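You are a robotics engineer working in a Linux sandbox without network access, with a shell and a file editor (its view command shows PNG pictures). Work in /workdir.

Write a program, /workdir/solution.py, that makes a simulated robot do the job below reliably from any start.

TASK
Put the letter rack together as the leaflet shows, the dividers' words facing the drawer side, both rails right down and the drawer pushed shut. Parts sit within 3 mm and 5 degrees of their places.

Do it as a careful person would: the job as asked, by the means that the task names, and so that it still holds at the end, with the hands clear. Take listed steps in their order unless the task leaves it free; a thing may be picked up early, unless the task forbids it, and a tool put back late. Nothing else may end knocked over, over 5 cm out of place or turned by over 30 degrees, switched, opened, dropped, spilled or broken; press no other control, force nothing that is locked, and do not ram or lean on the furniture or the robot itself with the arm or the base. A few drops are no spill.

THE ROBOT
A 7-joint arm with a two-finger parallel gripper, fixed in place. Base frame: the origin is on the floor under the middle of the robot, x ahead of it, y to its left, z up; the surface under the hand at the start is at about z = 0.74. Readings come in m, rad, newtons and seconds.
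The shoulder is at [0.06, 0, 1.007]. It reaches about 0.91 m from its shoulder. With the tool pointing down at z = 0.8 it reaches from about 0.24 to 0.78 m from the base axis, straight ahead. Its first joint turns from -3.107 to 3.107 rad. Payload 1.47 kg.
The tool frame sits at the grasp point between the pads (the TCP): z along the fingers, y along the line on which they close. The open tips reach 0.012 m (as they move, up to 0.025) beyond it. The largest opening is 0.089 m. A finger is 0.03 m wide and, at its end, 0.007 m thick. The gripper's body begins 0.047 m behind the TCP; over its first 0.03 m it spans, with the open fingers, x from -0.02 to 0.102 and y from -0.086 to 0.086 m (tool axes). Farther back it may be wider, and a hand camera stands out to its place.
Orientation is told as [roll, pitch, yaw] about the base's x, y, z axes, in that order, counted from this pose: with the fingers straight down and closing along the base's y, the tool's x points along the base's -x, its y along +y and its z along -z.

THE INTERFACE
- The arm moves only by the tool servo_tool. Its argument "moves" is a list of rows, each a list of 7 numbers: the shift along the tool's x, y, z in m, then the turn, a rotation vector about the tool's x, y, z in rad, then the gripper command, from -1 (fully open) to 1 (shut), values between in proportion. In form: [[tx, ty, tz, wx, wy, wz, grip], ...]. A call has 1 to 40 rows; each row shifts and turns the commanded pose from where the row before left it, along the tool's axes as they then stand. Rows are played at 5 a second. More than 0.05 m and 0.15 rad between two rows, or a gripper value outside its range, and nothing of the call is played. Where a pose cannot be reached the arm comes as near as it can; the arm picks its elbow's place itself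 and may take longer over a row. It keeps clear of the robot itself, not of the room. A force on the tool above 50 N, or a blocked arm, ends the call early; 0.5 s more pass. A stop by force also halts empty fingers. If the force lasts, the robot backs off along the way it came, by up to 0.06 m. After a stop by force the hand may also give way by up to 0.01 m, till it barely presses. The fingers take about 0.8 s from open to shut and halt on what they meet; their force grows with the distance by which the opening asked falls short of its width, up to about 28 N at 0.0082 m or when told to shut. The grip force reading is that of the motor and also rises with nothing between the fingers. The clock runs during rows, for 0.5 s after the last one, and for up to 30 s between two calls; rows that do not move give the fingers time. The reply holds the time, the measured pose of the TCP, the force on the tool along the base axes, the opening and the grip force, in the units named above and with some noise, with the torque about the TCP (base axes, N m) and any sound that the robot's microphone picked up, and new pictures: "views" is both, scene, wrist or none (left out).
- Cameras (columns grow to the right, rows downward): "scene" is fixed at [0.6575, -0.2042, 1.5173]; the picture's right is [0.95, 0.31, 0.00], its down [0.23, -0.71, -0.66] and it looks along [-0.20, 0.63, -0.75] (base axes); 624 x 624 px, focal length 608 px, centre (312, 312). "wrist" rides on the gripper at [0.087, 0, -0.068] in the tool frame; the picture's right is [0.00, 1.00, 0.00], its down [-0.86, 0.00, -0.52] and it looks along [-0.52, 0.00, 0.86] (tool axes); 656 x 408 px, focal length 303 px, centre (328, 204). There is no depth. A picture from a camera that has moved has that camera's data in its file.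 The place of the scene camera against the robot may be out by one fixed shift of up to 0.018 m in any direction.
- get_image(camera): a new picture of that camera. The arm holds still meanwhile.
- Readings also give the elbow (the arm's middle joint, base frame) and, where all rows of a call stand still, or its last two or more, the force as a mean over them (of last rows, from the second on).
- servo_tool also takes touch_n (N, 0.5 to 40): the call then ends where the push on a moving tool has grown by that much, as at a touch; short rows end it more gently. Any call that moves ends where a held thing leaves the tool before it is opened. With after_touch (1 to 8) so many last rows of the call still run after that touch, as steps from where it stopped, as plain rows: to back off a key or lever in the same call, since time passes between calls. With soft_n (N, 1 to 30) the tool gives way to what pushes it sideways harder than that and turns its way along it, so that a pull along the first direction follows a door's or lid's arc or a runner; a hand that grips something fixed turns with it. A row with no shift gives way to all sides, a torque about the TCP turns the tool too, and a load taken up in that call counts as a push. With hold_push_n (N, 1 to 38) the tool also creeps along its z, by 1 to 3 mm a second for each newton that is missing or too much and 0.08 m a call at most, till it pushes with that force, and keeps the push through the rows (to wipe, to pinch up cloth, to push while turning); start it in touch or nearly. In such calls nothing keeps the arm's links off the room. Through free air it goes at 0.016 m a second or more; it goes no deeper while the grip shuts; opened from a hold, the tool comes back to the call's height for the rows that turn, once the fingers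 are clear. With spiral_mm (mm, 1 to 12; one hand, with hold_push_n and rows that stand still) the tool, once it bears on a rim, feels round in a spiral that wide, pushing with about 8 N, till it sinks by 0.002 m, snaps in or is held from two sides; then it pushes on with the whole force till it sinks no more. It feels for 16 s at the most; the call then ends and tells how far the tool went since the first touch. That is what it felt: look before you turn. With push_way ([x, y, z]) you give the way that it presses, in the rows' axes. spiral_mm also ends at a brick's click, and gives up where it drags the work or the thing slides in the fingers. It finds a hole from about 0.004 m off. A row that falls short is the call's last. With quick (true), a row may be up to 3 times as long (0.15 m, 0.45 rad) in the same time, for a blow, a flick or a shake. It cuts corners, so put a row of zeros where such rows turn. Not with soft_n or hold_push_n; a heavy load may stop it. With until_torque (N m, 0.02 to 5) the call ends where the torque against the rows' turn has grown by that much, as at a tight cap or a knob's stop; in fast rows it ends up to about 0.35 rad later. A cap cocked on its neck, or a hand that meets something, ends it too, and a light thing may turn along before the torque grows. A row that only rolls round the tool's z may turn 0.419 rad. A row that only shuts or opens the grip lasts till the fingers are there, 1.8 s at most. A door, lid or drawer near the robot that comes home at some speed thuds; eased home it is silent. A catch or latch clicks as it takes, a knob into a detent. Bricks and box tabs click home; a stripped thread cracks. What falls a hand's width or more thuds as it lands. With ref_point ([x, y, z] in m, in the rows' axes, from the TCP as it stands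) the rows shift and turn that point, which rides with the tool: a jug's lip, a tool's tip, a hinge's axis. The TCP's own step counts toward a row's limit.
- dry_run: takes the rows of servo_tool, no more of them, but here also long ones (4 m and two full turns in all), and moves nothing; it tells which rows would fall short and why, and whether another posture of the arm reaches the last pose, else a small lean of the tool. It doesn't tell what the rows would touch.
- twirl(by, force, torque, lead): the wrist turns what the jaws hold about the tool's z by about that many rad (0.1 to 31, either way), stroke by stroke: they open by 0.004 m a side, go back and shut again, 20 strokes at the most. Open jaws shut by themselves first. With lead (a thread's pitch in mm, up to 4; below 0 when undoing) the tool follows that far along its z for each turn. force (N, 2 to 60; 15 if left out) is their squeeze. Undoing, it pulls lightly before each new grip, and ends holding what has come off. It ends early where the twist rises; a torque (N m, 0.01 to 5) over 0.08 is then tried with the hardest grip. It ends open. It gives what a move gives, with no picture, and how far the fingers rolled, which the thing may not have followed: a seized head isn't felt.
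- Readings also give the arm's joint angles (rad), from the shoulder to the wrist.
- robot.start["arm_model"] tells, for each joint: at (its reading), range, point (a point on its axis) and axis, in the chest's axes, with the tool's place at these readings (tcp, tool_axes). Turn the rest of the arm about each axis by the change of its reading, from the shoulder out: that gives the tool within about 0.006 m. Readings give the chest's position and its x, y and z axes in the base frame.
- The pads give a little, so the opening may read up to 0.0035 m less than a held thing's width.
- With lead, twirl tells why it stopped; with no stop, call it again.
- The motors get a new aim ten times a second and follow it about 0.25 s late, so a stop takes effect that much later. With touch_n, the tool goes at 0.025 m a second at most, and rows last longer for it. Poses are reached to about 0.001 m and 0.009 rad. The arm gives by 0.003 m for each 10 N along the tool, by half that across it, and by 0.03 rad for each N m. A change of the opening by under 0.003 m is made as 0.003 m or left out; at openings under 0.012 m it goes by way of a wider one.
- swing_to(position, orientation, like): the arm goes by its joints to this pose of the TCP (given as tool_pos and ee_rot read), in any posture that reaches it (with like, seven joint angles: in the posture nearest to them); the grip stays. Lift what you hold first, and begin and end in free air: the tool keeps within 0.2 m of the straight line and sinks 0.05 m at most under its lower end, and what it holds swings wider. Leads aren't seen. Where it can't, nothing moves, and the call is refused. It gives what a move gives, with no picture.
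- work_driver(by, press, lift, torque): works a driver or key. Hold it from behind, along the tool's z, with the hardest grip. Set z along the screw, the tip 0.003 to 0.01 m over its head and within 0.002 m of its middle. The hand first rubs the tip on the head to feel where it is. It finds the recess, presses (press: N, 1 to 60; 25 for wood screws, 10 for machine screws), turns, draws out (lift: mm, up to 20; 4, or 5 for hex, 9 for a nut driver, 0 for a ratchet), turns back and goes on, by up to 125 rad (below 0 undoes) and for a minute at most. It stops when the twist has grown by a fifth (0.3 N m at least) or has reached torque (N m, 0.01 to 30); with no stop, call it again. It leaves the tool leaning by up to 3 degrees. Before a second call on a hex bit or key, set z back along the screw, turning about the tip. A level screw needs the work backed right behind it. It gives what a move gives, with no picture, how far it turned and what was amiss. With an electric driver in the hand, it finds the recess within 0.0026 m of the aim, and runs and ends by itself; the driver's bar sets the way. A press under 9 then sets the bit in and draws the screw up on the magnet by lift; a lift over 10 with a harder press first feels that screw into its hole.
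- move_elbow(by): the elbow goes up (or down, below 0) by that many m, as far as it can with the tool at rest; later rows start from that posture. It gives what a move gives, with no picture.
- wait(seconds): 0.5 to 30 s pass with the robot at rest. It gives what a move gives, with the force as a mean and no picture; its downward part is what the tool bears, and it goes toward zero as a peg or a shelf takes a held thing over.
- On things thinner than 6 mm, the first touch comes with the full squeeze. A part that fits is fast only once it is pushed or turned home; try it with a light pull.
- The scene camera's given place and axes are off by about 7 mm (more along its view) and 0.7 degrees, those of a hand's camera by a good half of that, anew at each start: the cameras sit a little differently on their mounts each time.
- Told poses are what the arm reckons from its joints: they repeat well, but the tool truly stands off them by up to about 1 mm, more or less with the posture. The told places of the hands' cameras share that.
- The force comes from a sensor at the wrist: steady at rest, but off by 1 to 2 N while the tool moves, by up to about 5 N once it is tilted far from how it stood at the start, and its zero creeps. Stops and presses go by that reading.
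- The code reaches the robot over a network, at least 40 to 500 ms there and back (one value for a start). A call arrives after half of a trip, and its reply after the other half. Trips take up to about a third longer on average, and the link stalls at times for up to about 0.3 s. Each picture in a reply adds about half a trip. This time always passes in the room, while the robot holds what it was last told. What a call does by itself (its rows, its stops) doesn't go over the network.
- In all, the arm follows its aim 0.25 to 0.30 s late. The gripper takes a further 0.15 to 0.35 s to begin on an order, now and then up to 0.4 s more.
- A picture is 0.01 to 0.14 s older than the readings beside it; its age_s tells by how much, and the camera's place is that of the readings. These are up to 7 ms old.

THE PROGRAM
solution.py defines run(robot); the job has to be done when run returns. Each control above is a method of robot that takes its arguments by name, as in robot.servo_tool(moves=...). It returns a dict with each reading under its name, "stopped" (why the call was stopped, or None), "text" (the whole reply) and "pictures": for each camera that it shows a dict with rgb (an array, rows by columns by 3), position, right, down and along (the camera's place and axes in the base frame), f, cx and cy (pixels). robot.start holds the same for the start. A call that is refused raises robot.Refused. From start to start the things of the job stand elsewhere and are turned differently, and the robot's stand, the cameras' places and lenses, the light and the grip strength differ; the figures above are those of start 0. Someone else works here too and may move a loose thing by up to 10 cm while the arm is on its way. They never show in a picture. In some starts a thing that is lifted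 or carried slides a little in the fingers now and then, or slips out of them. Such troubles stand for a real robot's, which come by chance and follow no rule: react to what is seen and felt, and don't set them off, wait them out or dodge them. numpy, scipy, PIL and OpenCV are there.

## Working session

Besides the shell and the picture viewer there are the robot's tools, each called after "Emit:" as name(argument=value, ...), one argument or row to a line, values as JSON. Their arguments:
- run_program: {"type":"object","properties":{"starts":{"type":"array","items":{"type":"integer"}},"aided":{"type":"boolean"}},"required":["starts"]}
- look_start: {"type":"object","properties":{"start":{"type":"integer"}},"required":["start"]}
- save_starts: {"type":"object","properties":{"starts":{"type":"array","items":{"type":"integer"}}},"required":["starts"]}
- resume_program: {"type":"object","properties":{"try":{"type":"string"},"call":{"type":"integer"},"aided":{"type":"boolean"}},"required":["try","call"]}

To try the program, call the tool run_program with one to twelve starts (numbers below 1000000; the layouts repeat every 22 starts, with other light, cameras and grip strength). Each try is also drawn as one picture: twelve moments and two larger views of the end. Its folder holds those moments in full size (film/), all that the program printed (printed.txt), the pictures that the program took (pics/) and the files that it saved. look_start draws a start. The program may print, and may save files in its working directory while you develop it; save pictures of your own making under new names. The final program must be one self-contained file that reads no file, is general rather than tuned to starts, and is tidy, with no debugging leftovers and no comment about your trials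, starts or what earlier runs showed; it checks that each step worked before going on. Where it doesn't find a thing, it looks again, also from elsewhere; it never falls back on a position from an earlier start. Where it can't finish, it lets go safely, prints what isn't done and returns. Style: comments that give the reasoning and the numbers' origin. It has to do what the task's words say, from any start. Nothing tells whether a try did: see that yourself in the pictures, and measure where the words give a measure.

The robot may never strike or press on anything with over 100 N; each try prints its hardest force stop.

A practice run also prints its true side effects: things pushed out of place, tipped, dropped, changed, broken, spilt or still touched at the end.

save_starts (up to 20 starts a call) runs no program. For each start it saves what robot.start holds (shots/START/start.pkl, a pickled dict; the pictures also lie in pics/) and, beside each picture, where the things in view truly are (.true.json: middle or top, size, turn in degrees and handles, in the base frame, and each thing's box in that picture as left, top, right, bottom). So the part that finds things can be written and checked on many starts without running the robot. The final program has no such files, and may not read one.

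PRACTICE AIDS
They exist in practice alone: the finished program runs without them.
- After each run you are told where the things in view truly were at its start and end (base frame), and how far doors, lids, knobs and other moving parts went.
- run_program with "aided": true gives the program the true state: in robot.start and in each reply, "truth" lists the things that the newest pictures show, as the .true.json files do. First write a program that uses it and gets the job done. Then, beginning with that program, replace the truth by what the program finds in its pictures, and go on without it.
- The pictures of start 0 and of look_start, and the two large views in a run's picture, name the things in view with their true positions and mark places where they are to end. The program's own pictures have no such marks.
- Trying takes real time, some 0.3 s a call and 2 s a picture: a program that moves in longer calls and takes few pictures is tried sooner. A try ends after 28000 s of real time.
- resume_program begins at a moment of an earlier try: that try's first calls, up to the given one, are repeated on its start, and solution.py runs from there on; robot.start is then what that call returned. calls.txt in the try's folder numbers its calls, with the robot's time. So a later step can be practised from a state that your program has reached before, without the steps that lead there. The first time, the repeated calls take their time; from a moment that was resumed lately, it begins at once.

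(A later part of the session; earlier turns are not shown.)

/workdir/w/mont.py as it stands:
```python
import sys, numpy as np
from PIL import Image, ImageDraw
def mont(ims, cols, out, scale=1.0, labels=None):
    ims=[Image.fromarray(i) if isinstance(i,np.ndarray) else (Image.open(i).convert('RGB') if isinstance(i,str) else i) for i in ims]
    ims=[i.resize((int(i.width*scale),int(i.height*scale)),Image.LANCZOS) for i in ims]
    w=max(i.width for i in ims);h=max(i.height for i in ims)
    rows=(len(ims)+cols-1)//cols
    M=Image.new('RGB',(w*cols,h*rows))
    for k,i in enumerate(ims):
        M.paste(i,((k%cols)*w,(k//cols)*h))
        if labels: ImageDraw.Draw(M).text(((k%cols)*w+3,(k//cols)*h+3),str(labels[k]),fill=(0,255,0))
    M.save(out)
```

View /workdir/w/m0.png

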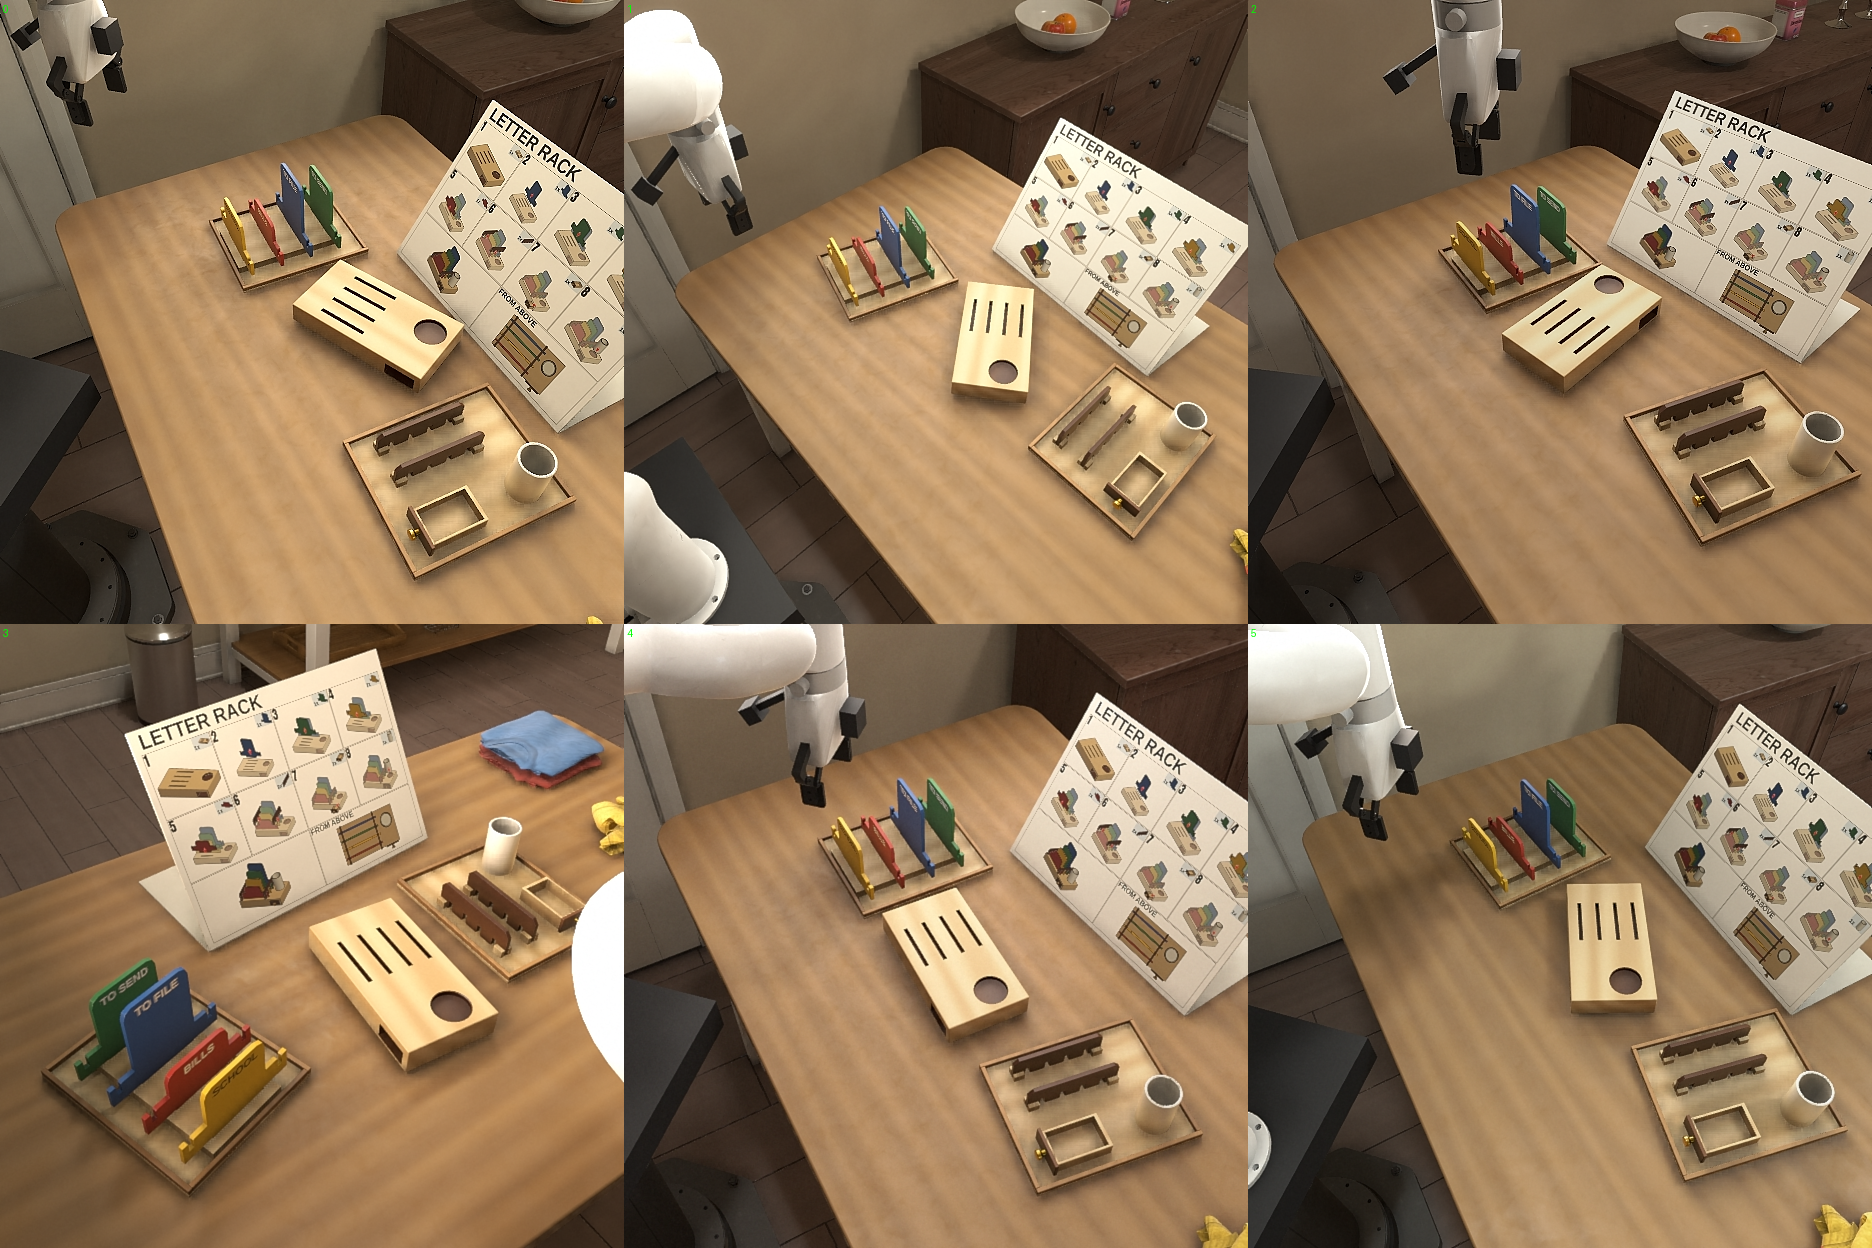

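View /workdir/w/m6.png

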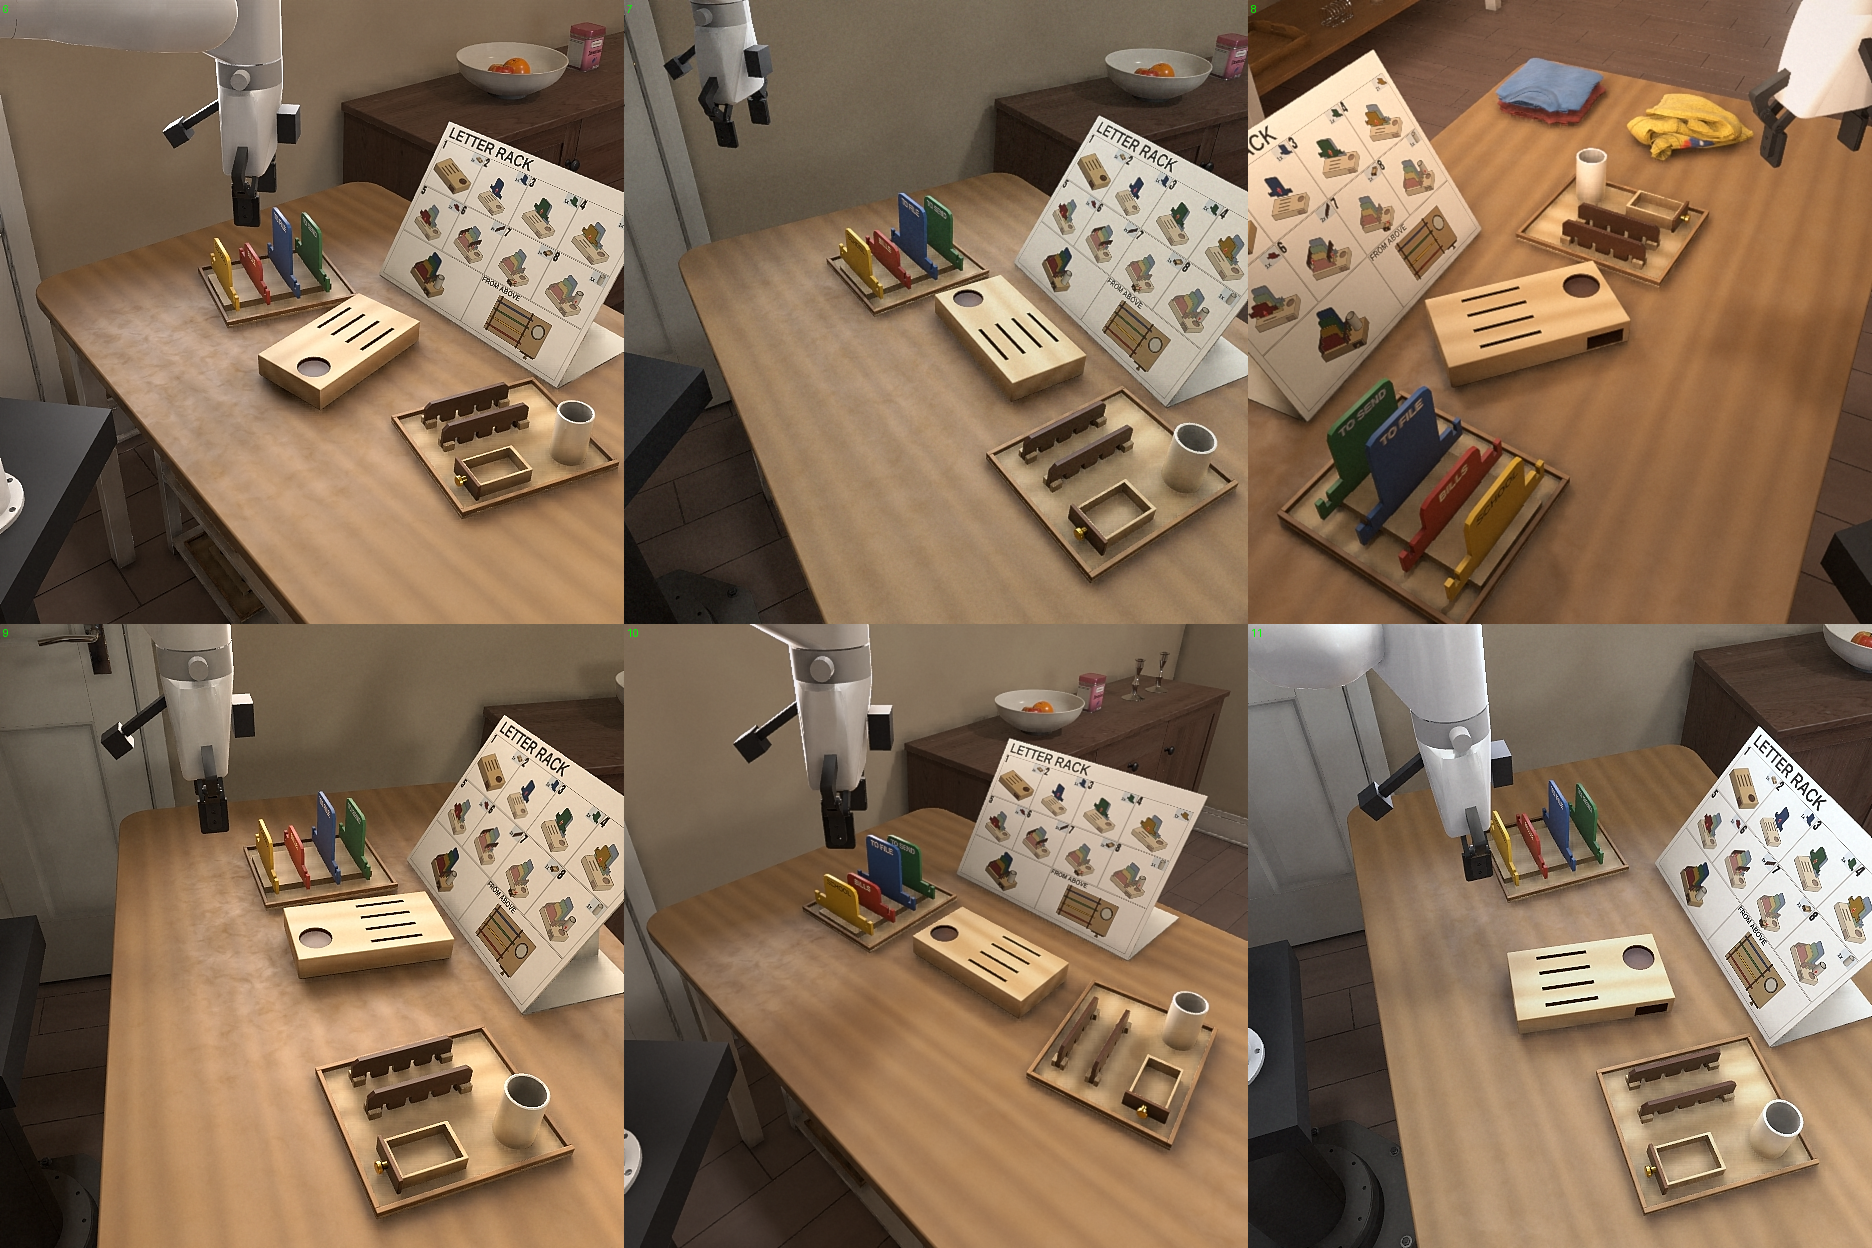

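View /workdir/w/m12.png

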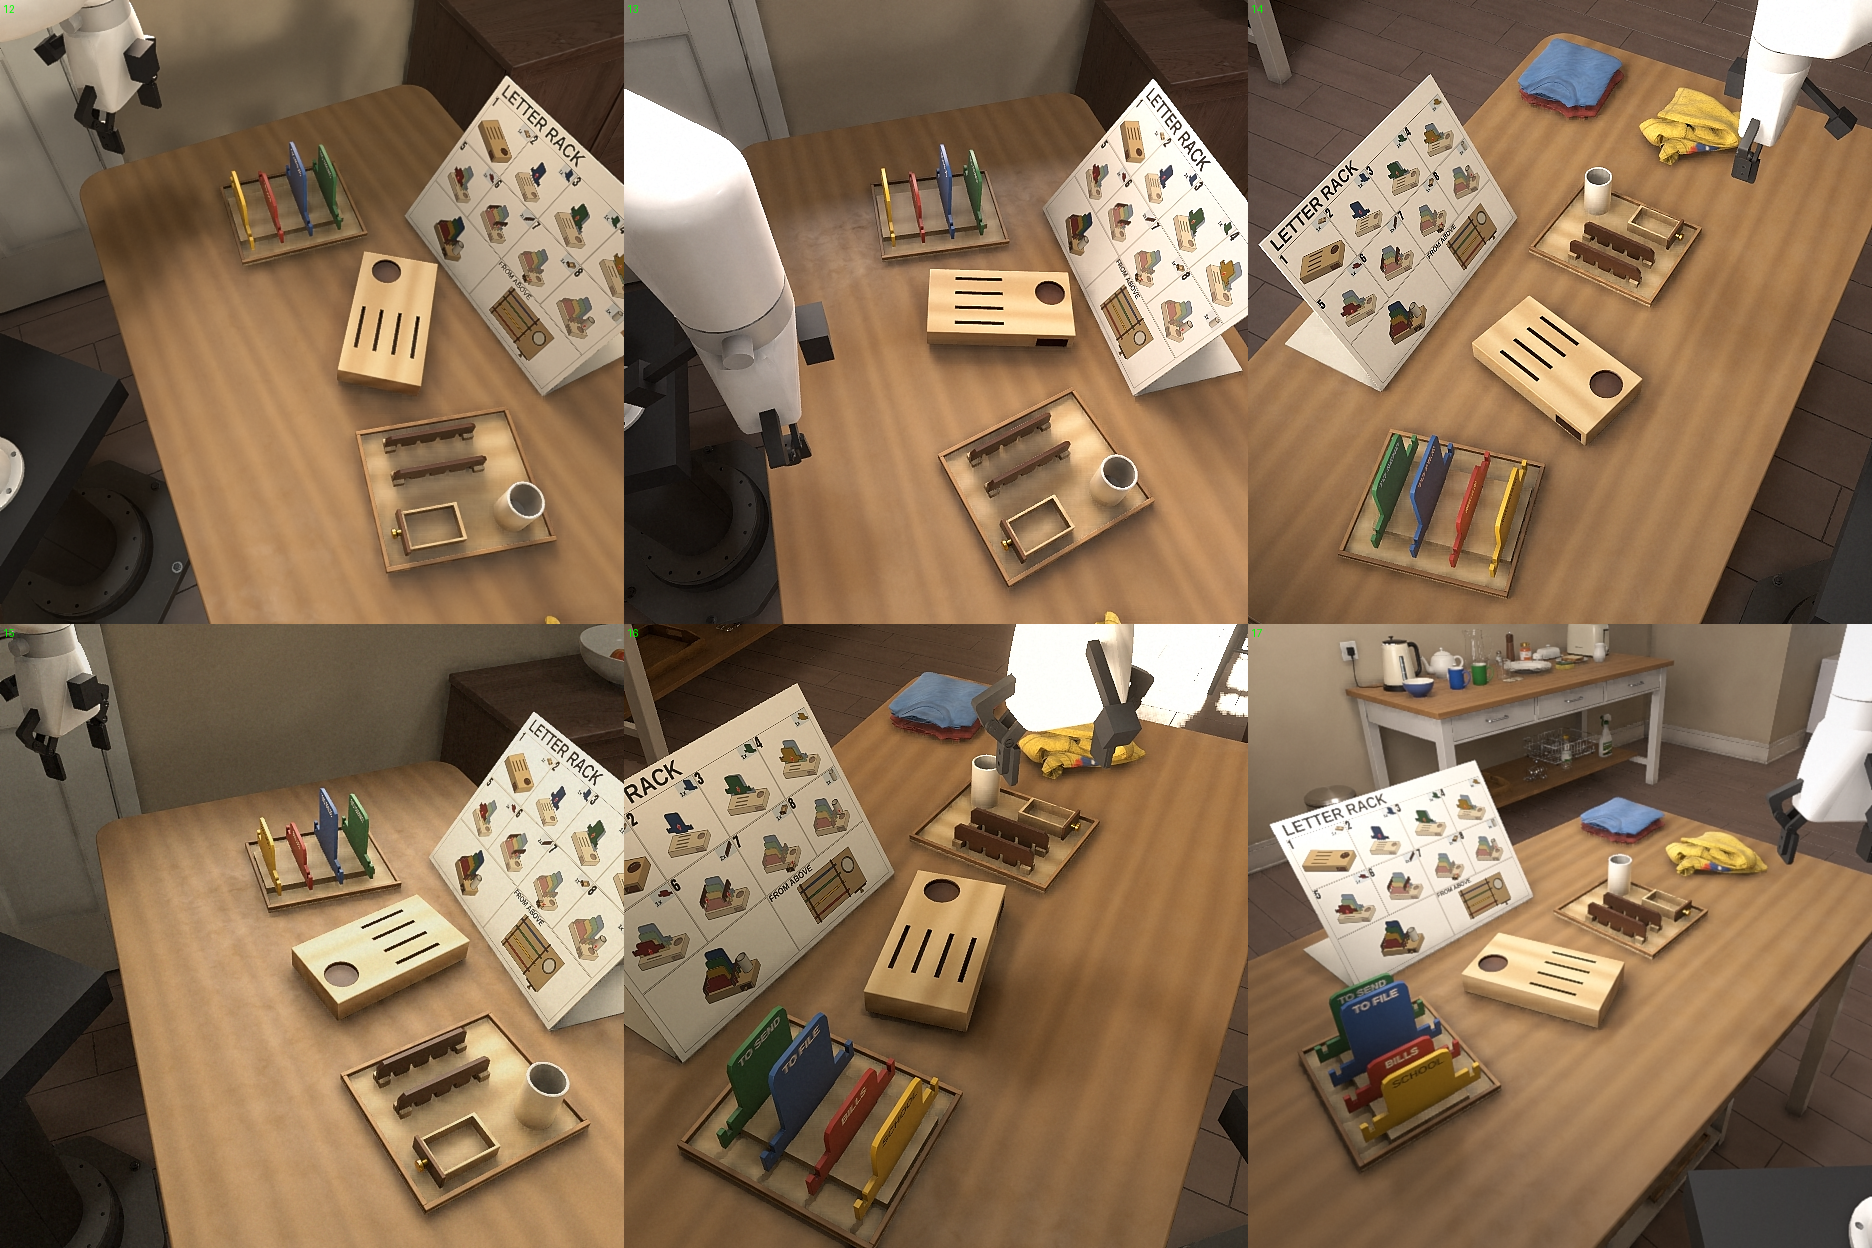

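View /workdir/w/m18.png

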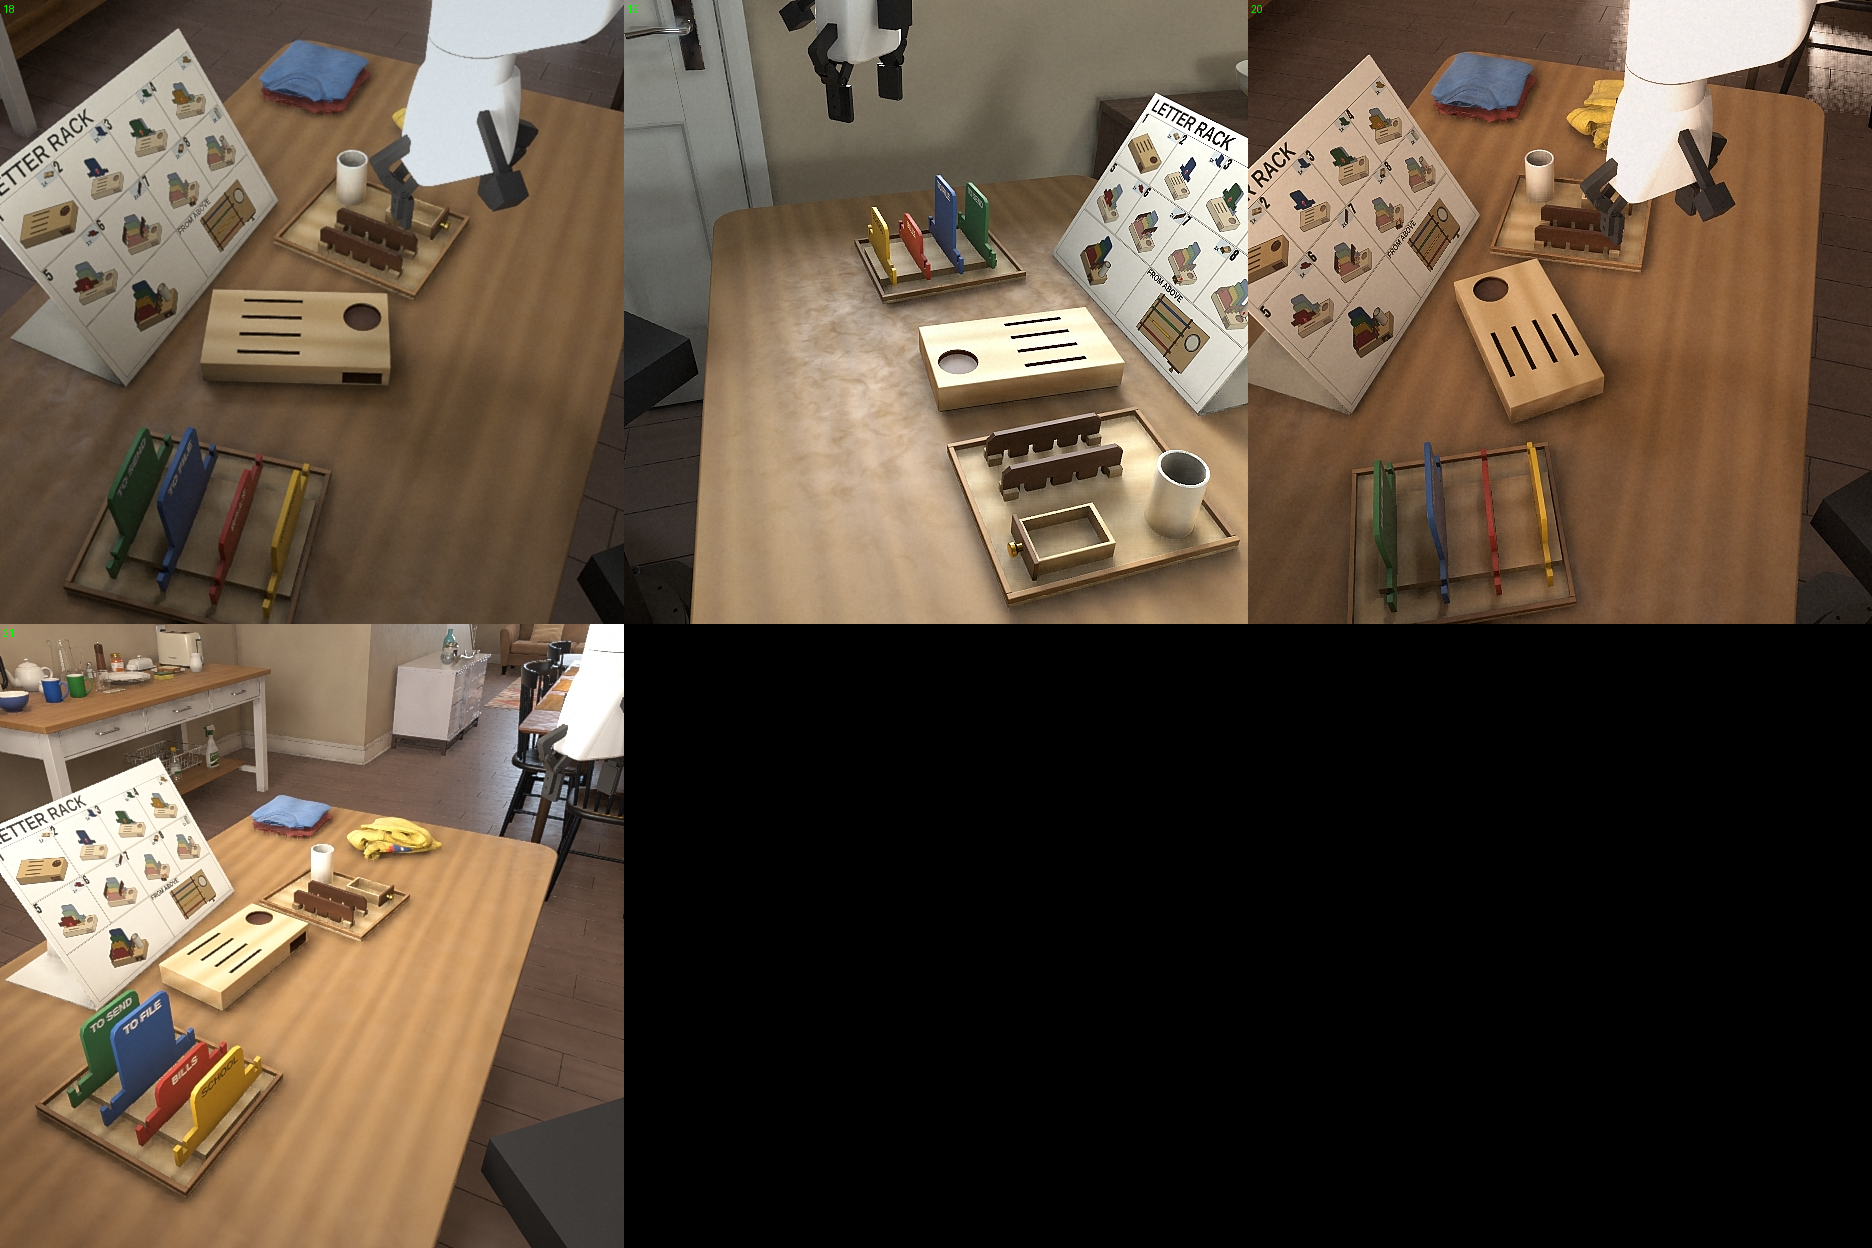

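```bash
cd /workdir; python3 -c "
import json,pickle,numpy as np
for i in range(22):
    d=pickle.load(open(f'shots/{i}/start.pkl','rb'))
    T=json.load(open(f'shots/{i}/pics/000_scene.true.json'))['things']
    s=f'{i:2d} '
    for t in T:
        if t['name'] in('letter rack base','red divider','green divider','stamp drawer','pen cup'):
            c=t['centre'];r=np.hypot(c[0]-.06,c[1]);a=np.degrees(np.arctan2(c[1],c[0]-.06))
            s+=f\"{t['name'][:5]} r{r:.2f} a{a:4.0f} y{t['yaw']:5.0f} rel{(t['yaw']-a+90+180)%360-180:4.0f}| \"
    print(s, T[0]['foot_top_z'],len(T))
"; grep -o "\] \[0.[0-9]*, 0.[0-9]*, 0.[0-9]*\] " w/all.txt | sort | uniq -c | sort -rn | head -20
```

```text
 0 lette r0.66 a  41 y  -20 rel  29| red d r0.63 a  66 y  -48 rel -24| green r0.73 a  62 y  -48 rel -20| pen c r0.78 a  17 y  -48 rel  25| stamp r0.67 a  12 y  -48 rel  30|  [0.74, 0.782] 10
 1 lette r0.62 a   0 y -141 rel -51| red d r0.63 a  28 y -106 rel -44| green r0.72 a  22 y -106 rel -38| pen c r0.78 a -25 y  -89 rel  26| stamp r0.67 a -30 y  -89 rel  31|  [0.74, 0.782] 10
 2 lette r0.60 a  38 y   56 rel 108| red d r0.60 a  60 y  -49 rel -19| green r0.71 a  57 y  -49 rel -16| pen c r0.81 a  12 y  -59 rel  19| stamp r0.69 a   9 y  -59 rel  22|  [0.74, 0.782] 10
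 3 lette r0.59 a  38 y -140 rel -88| red d r0.62 a  65 y  -27 rel  -2| green r0.73 a  65 y  -27 rel  -2| pen c r0.79 a  18 y  -45 rel  27| stamp r0.68 a  13 y  -45 rel  32|  [0.74, 0.782] 10
 4 lette r0.57 a  41 y  -48 rel   1| red d r0.61 a  66 y  -46 rel -22| green r0.72 a  63 y  -46 rel -19| pen c r0.78 a  15 y  -53 rel  22| stamp r0.67 a  11 y  -53 rel  26|  [0.74, 0.782] 10
 5 lette r0.63 a  49 y  -73 rel -32| red d r0.66 a  74 y  -41 rel -25| green r0.76 a  70 y  -41 rel -21| pen c r0.78 a  21 y  -58 rel  11| stamp r0.66 a  19 y  -58 rel  13|  [0.74, 0.782] 10
 6 lette r0.58 a  43 y -123 rel -76| red d r0.62 a  67 y  -60 rel -37| green r0.71 a  62 y  -60 rel -32| pen c r0.78 a  16 y  -59 rel  15| stamp r0.67 a  13 y  -59 rel  18|  [0.74, 0.782] 9
 7 lette r0.67 a  37 y  133 rel-174| red d r0.61 a  61 y  -42 rel -13| green r0.72 a  59 y  -42 rel -11| pen c r0.82 a  14 y  -43 rel  33| stamp r0.72 a   8 y  -43 rel  39|  [0.74, 0.782] 10
 8 lette r0.65 a  41 y  -89 rel -40| red d r0.64 a  67 y  -51 rel -28| green r0.73 a  63 y  -51 rel -24| pen c r0.80 a  17 y  -48 rel  25| stamp r0.68 a  13 y  -48 rel  29|  [0.74, 0.782] 10
 9 lette r0.62 a   3 y  180 rel -93| red d r0.61 a  25 y  -86 rel -21| green r0.71 a  22 y  -86 rel -18| pen c r0.78 a -26 y  -84 rel  32| stamp r0.67 a -32 y  -84 rel  38|  [0.74, 0.782] 10
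10 lette r0.64 a  39 y  137 rel-172| red d r0.62 a  65 y  -41 rel -16| green r0.73 a  62 y  -41 rel -13| pen c r0.81 a  17 y  -33 rel  40| stamp r0.72 a  11 y  -33 rel  46|  [0.74, 0.782] 9
11 lette r0.56 a  -4 y   -8 rel  86| red d r0.63 a  27 y  -88 rel -25| green r0.73 a  23 y  -88 rel -21| pen c r0.78 a -27 y  -93 rel  24| stamp r0.67 a -31 y  -93 rel  28|  [0.74, 0.782] 9
12 lette r0.67 a  44 y   99 rel 145| red d r0.65 a  73 y  -52 rel -35| green r0.74 a  68 y  -52 rel -30| pen c r0.77 a  18 y  -59 rel  13| stamp r0.65 a  15 y  -59 rel  16|  [0.74, 0.782] 10
13 lette r0.65 a   0 y  -17 rel  73| red d r0.62 a  25 y  -95 rel -30| green r0.72 a  20 y  -95 rel -25| pen c r0.77 a -25 y  -77 rel  38| stamp r0.68 a -32 y  -77 rel  45|  [0.74, 0.782] 9
14 lette r0.58 a   4 y  166 rel-108| red d r0.65 a  29 y  -76 rel -15| green r0.76 a  26 y  -76 rel -12| pen c r0.76 a -24 y  -93 rel  21| stamp r0.64 a -28 y  -93 rel  25|  [0.74, 0.782] 10
15 lette r0.63 a  41 y -123 rel -74| red d r0.63 a  66 y  -49 rel -25| green r0.73 a  62 y  -49 rel -21| pen c r0.79 a  18 y  -38 rel  34| stamp r0.69 a  13 y  -38 rel  39|  [0.74, 0.782] 10
16 lette r0.62 a  49 y  -33 rel   8| red d r0.66 a  75 y  -46 rel -31| green r0.76 a  70 y  -46 rel -26| pen c r0.78 a  21 y  -50 rel  19| stamp r0.66 a  18 y  -50 rel  22|  [0.74, 0.782] 9
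17 lette r0.60 a  40 y   66 rel 116| red d r0.62 a  68 y  -53 rel -31| green r0.72 a  63 y  -53 rel -26| pen c r0.80 a  17 y  -43 rel  30| stamp r0.69 a  11 y  -43 rel  36|  [0.74, 0.782] 9
18 lette r0.65 a  41 y -111 rel -62| red d r0.62 a  67 y  -33 rel -10| green r0.73 a  65 y  -33 rel  -8| pen c r0.80 a  18 y  -50 rel  22| stamp r0.68 a  14 y  -50 rel  26|  [0.74, 0.782] 11
19 lette r0.66 a  36 y -138 rel -84| red d r0.62 a  65 y  -41 rel -16| green r0.72 a  62 y  -41 rel -13| pen c r0.81 a  17 y  -44 rel  29| stamp r0.70 a  13 y  -44 rel  33|  [0.74, 0.782] 10
20 lette r0.64 a  40 y   -7 rel  43| red d r0.63 a  66 y  -20 rel   4| green r0.74 a  66 y  -20 rel   4| pen c r0.81 a  17 y  -40 rel  33| stamp r0.70 a  12 y  -40 rel  38|  [0.74, 0.782] 11
21 lette r0.70 a  37 y  -52 rel   1| red d r0.61 a  64 y  -48 rel -22| green r0.72 a  61 y  -48 rel -19| pen c r0.81 a  13 y  -53 rel  24| stamp r0.70 a   9 y  -53 rel  28|  [0.74, 0.782] 9
     44 ] [0.136, 0.006, 0.04] 
     22 ] [0.24, 0.13, 0.042] 
     22 ] [0.164, 0.006, 0.134] 
     22 ] [0.164, 0.006, 0.114] 
     22 ] [0.164, 0.006, 0.094] 
     22 ] [0.164, 0.006, 0.074] 
     22 ] [0.058, 0.098, 0.026] 
     22 ] [0.048, 0.048, 0.075] 
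     12 ] [0.2, 0.24, 0.019] 
      7 ] [0.0, 0.0, 0.0] 
      5 ] [0.2, 0.24, 0.018] 
      4 ] [0.0, 0.0, 0.002] 
      1 ] [0.002, 0.0, 0.0] 
```

Emit:
look_start(
  start=16,
)

```text
t: 0.0
tool_pos: [0.3694, 0.3862, 1.0863]
ee_rot: [0.002, -0.003, 0.002]
wrist_force: [0.0, 0.0, 0.0]
wrist_torque: [0.0, 0.0, 0.0]
opening: 0.0887
finger_force: 0.0
joint angles: [0.888, 0.056, 0.007, 1.634, -0.002, 1.449, -2.246]
elbow: [0.1031, 0.0541, 1.297]
chest position: [-0.0, -0.0001, 1.0069]
chest axes: [[1.0, 0.0002, 0.0], [-0.0002, 1.0, 0.0], [0.0, 0.0, 1.0]]
pictures: runs/003_start16/pics/000_scene.png, runs/003_start16/pics/000_wrist.png
```

```bash
cd /workdir; grep -A12 "^18 " w/all.txt; grep -A12 "^20 " w/all.txt; python3 -c "
from PIL import Image
im=Image.open('shots/16/pics/000_scene.png').crop((0,50,360,624)).resize((1080,1722),Image.LANCZOS).save('w/a.png')
"
```

```text
18 [0.4475, 0.2907, 1.0288] [-0.002, 0.0, -0.002] [0.0, -0.0, 1.0068] [-0.0722  0.6053  1.5205] 734.8 302.6
     letter rack base [0.547, 0.423, 0.761] [0.24, 0.13, 0.042] -111.0 [0.74, 0.782] {}
     red divider [0.306, 0.569, 0.784] [0.164, 0.006, 0.074] -33.0 [0.747, 0.821] {}
     yellow divider [0.276, 0.523, 0.794] [0.164, 0.006, 0.094] -33.0 [0.747, 0.841] {}
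     green divider [0.366, 0.662, 0.804] [0.164, 0.006, 0.114] -33.0 [0.747, 0.861] {}
     blue divider [0.336, 0.616, 0.814] [0.164, 0.006, 0.134] -33.0 [0.747, 0.881] {}
     notched rail [0.672, 0.284, 0.766] [0.136, 0.006, 0.04] 40.0 [0.746, 0.786] {}
     notched rail [0.704, 0.246, 0.766] [0.136, 0.006, 0.04] 40.0 [0.746, 0.786] {}
     pen cup [0.817, 0.243, 0.783] [0.048, 0.048, 0.075] -50.0 [0.746, 0.821] {}
     stamp drawer [0.722, 0.163, 0.759] [0.058, 0.098, 0.026] -50.0 [0.746, 0.772] {}
     fittings tray [0.728, 0.24, 0.749] [0.2, 0.24, 0.018] -50.0 [0.74, 0.758] {}
     divider tray [0.328, 0.603, 0.749] [0.2, 0.24, 0.019] -33.0 [0.74, 0.759] {}
19 [0.3894, 0.3653, 1.0756] [0.0, 0.0, 0.0] [-0.0002, 0.0001, 1.0069] [ 0.8642 -0.2613  1.3157] 662.0 302.6
20 [0.4359, 0.3085, 1.0178] [0.0, 0.0, 0.0] [-0.0001, 0.0001, 1.007] [-0.0408  0.6868  1.531 ] 721.8 302.6
     letter rack base [0.548, 0.414, 0.761] [0.24, 0.13, 0.042] -7.0 [0.74, 0.782] {}
     red divider [0.32, 0.575, 0.784] [0.164, 0.006, 0.074] -20.0 [0.747, 0.821] {}
     yellow divider [0.301, 0.524, 0.794] [0.164, 0.006, 0.094] -20.0 [0.747, 0.841] {}
     green divider [0.357, 0.679, 0.804] [0.164, 0.006, 0.114] -20.0 [0.747, 0.861] {}
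     blue divider [0.338, 0.627, 0.814] [0.164, 0.006, 0.134] -20.0 [0.747, 0.881] {}
     notched rail [0.679, 0.253, 0.766] [0.136, 0.006, 0.04] 50.0 [0.746, 0.786] {}
     notched rail [0.718, 0.221, 0.766] [0.136, 0.006, 0.04] 50.0 [0.746, 0.786] {}
     pen cup [0.83, 0.239, 0.783] [0.048, 0.048, 0.075] -40.0 [0.746, 0.821] {}
     stamp drawer [0.75, 0.143, 0.759] [0.058, 0.098, 0.026] -40.0 [0.746, 0.772] {}
     divider tray [0.333, 0.613, 0.749] [0.2, 0.24, 0.019] -20.0 [0.74, 0.759] {}
     fittings tray [0.743, 0.22, 0.749] [0.2, 0.24, 0.018] -40.0 [0.74, 0.758] {}
21 [0.4457, -0.0543, 1.0582] [-0.001, -0.002, 0.0] [0.0001, 0.0002, 1.007] [-0.1987  0.5696  1.3295] 572.5 302.6
```

View /workdir/w/a.png

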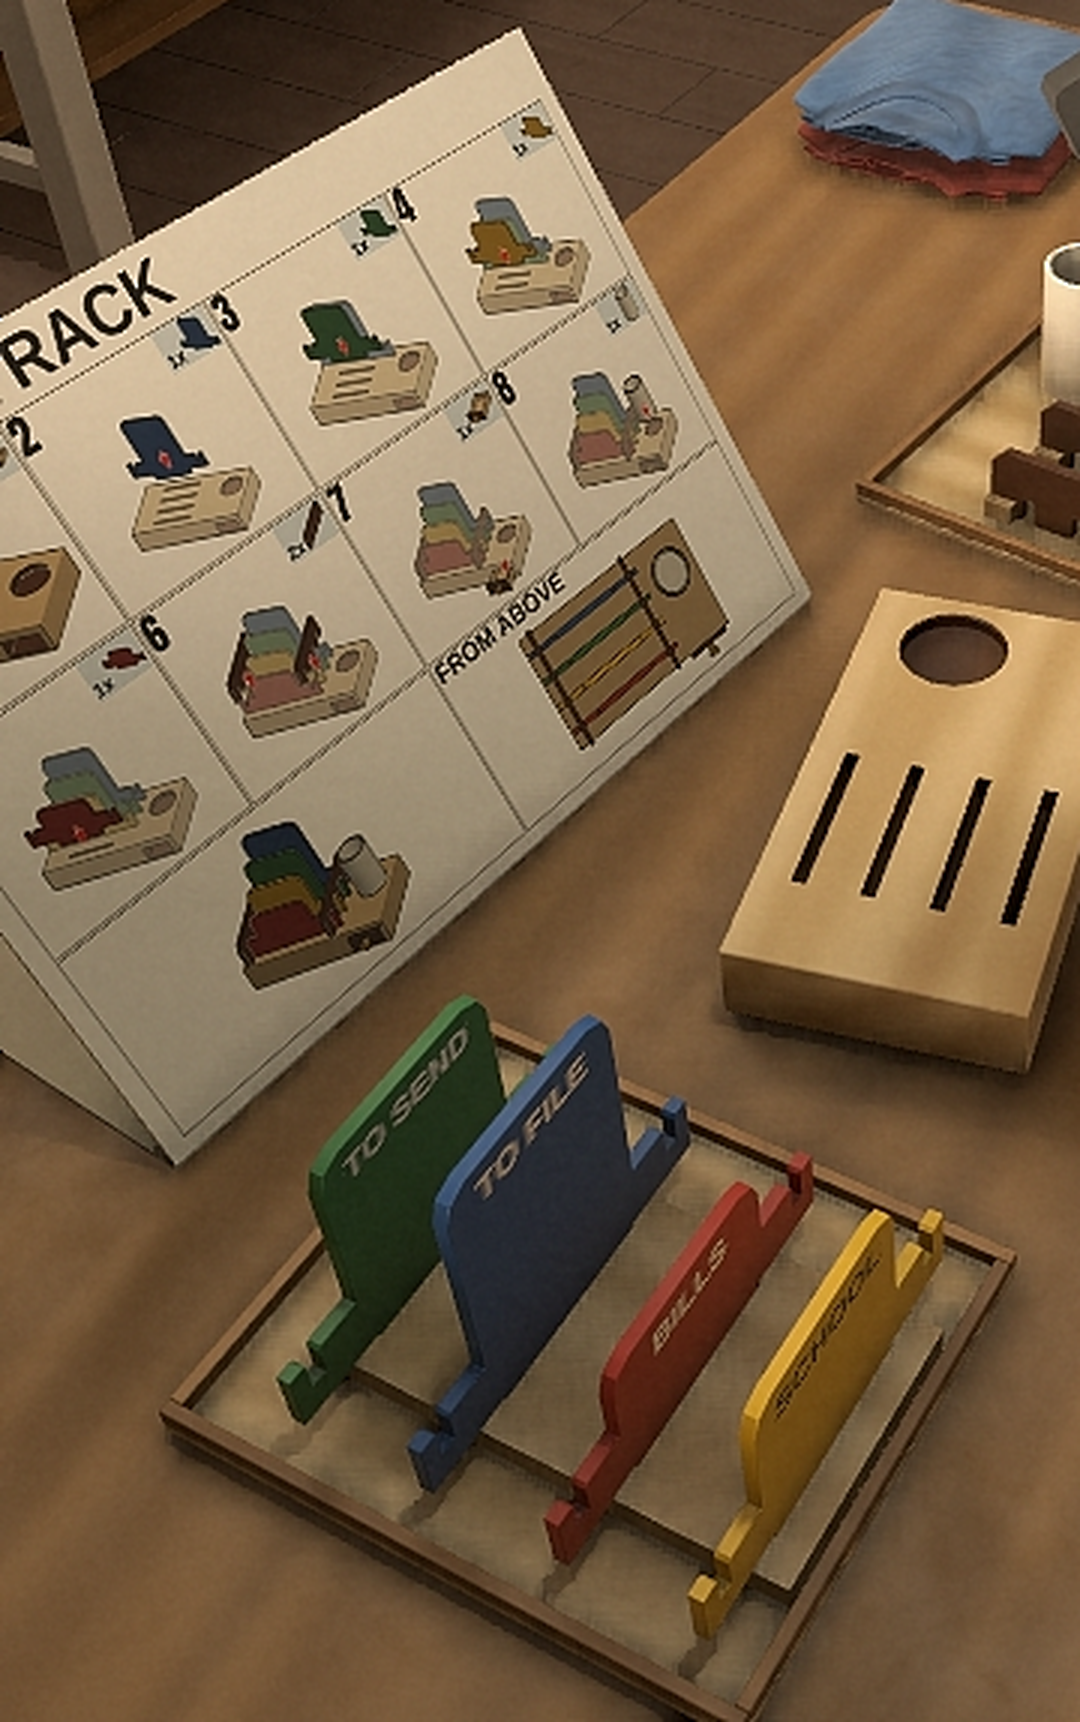

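View /workdir/runs/003_start16/pics/000_scene.png

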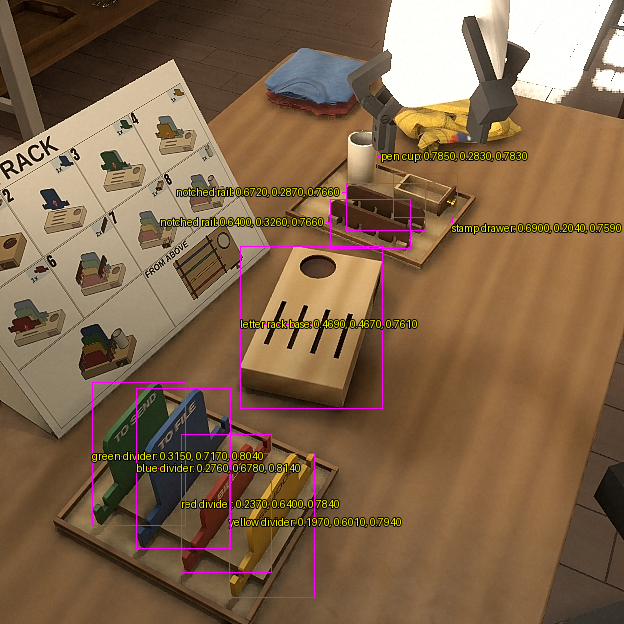

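```bash
cd /workdir; ls -R runs; cd w;  python3 -c "
from mont import *
r=[1,2,3,6,8,9,16,18,20]
mont([f'../shots/{i}/pics/000_wrist.png' for i in r],3,f'a.png',1.0,r)
"
```

```text
runs:
003_start16

runs/003_start16:
pics

runs/003_start16/pics:
000_scene.json
000_scene.png
000_wrist.json
000_wrist.png
```

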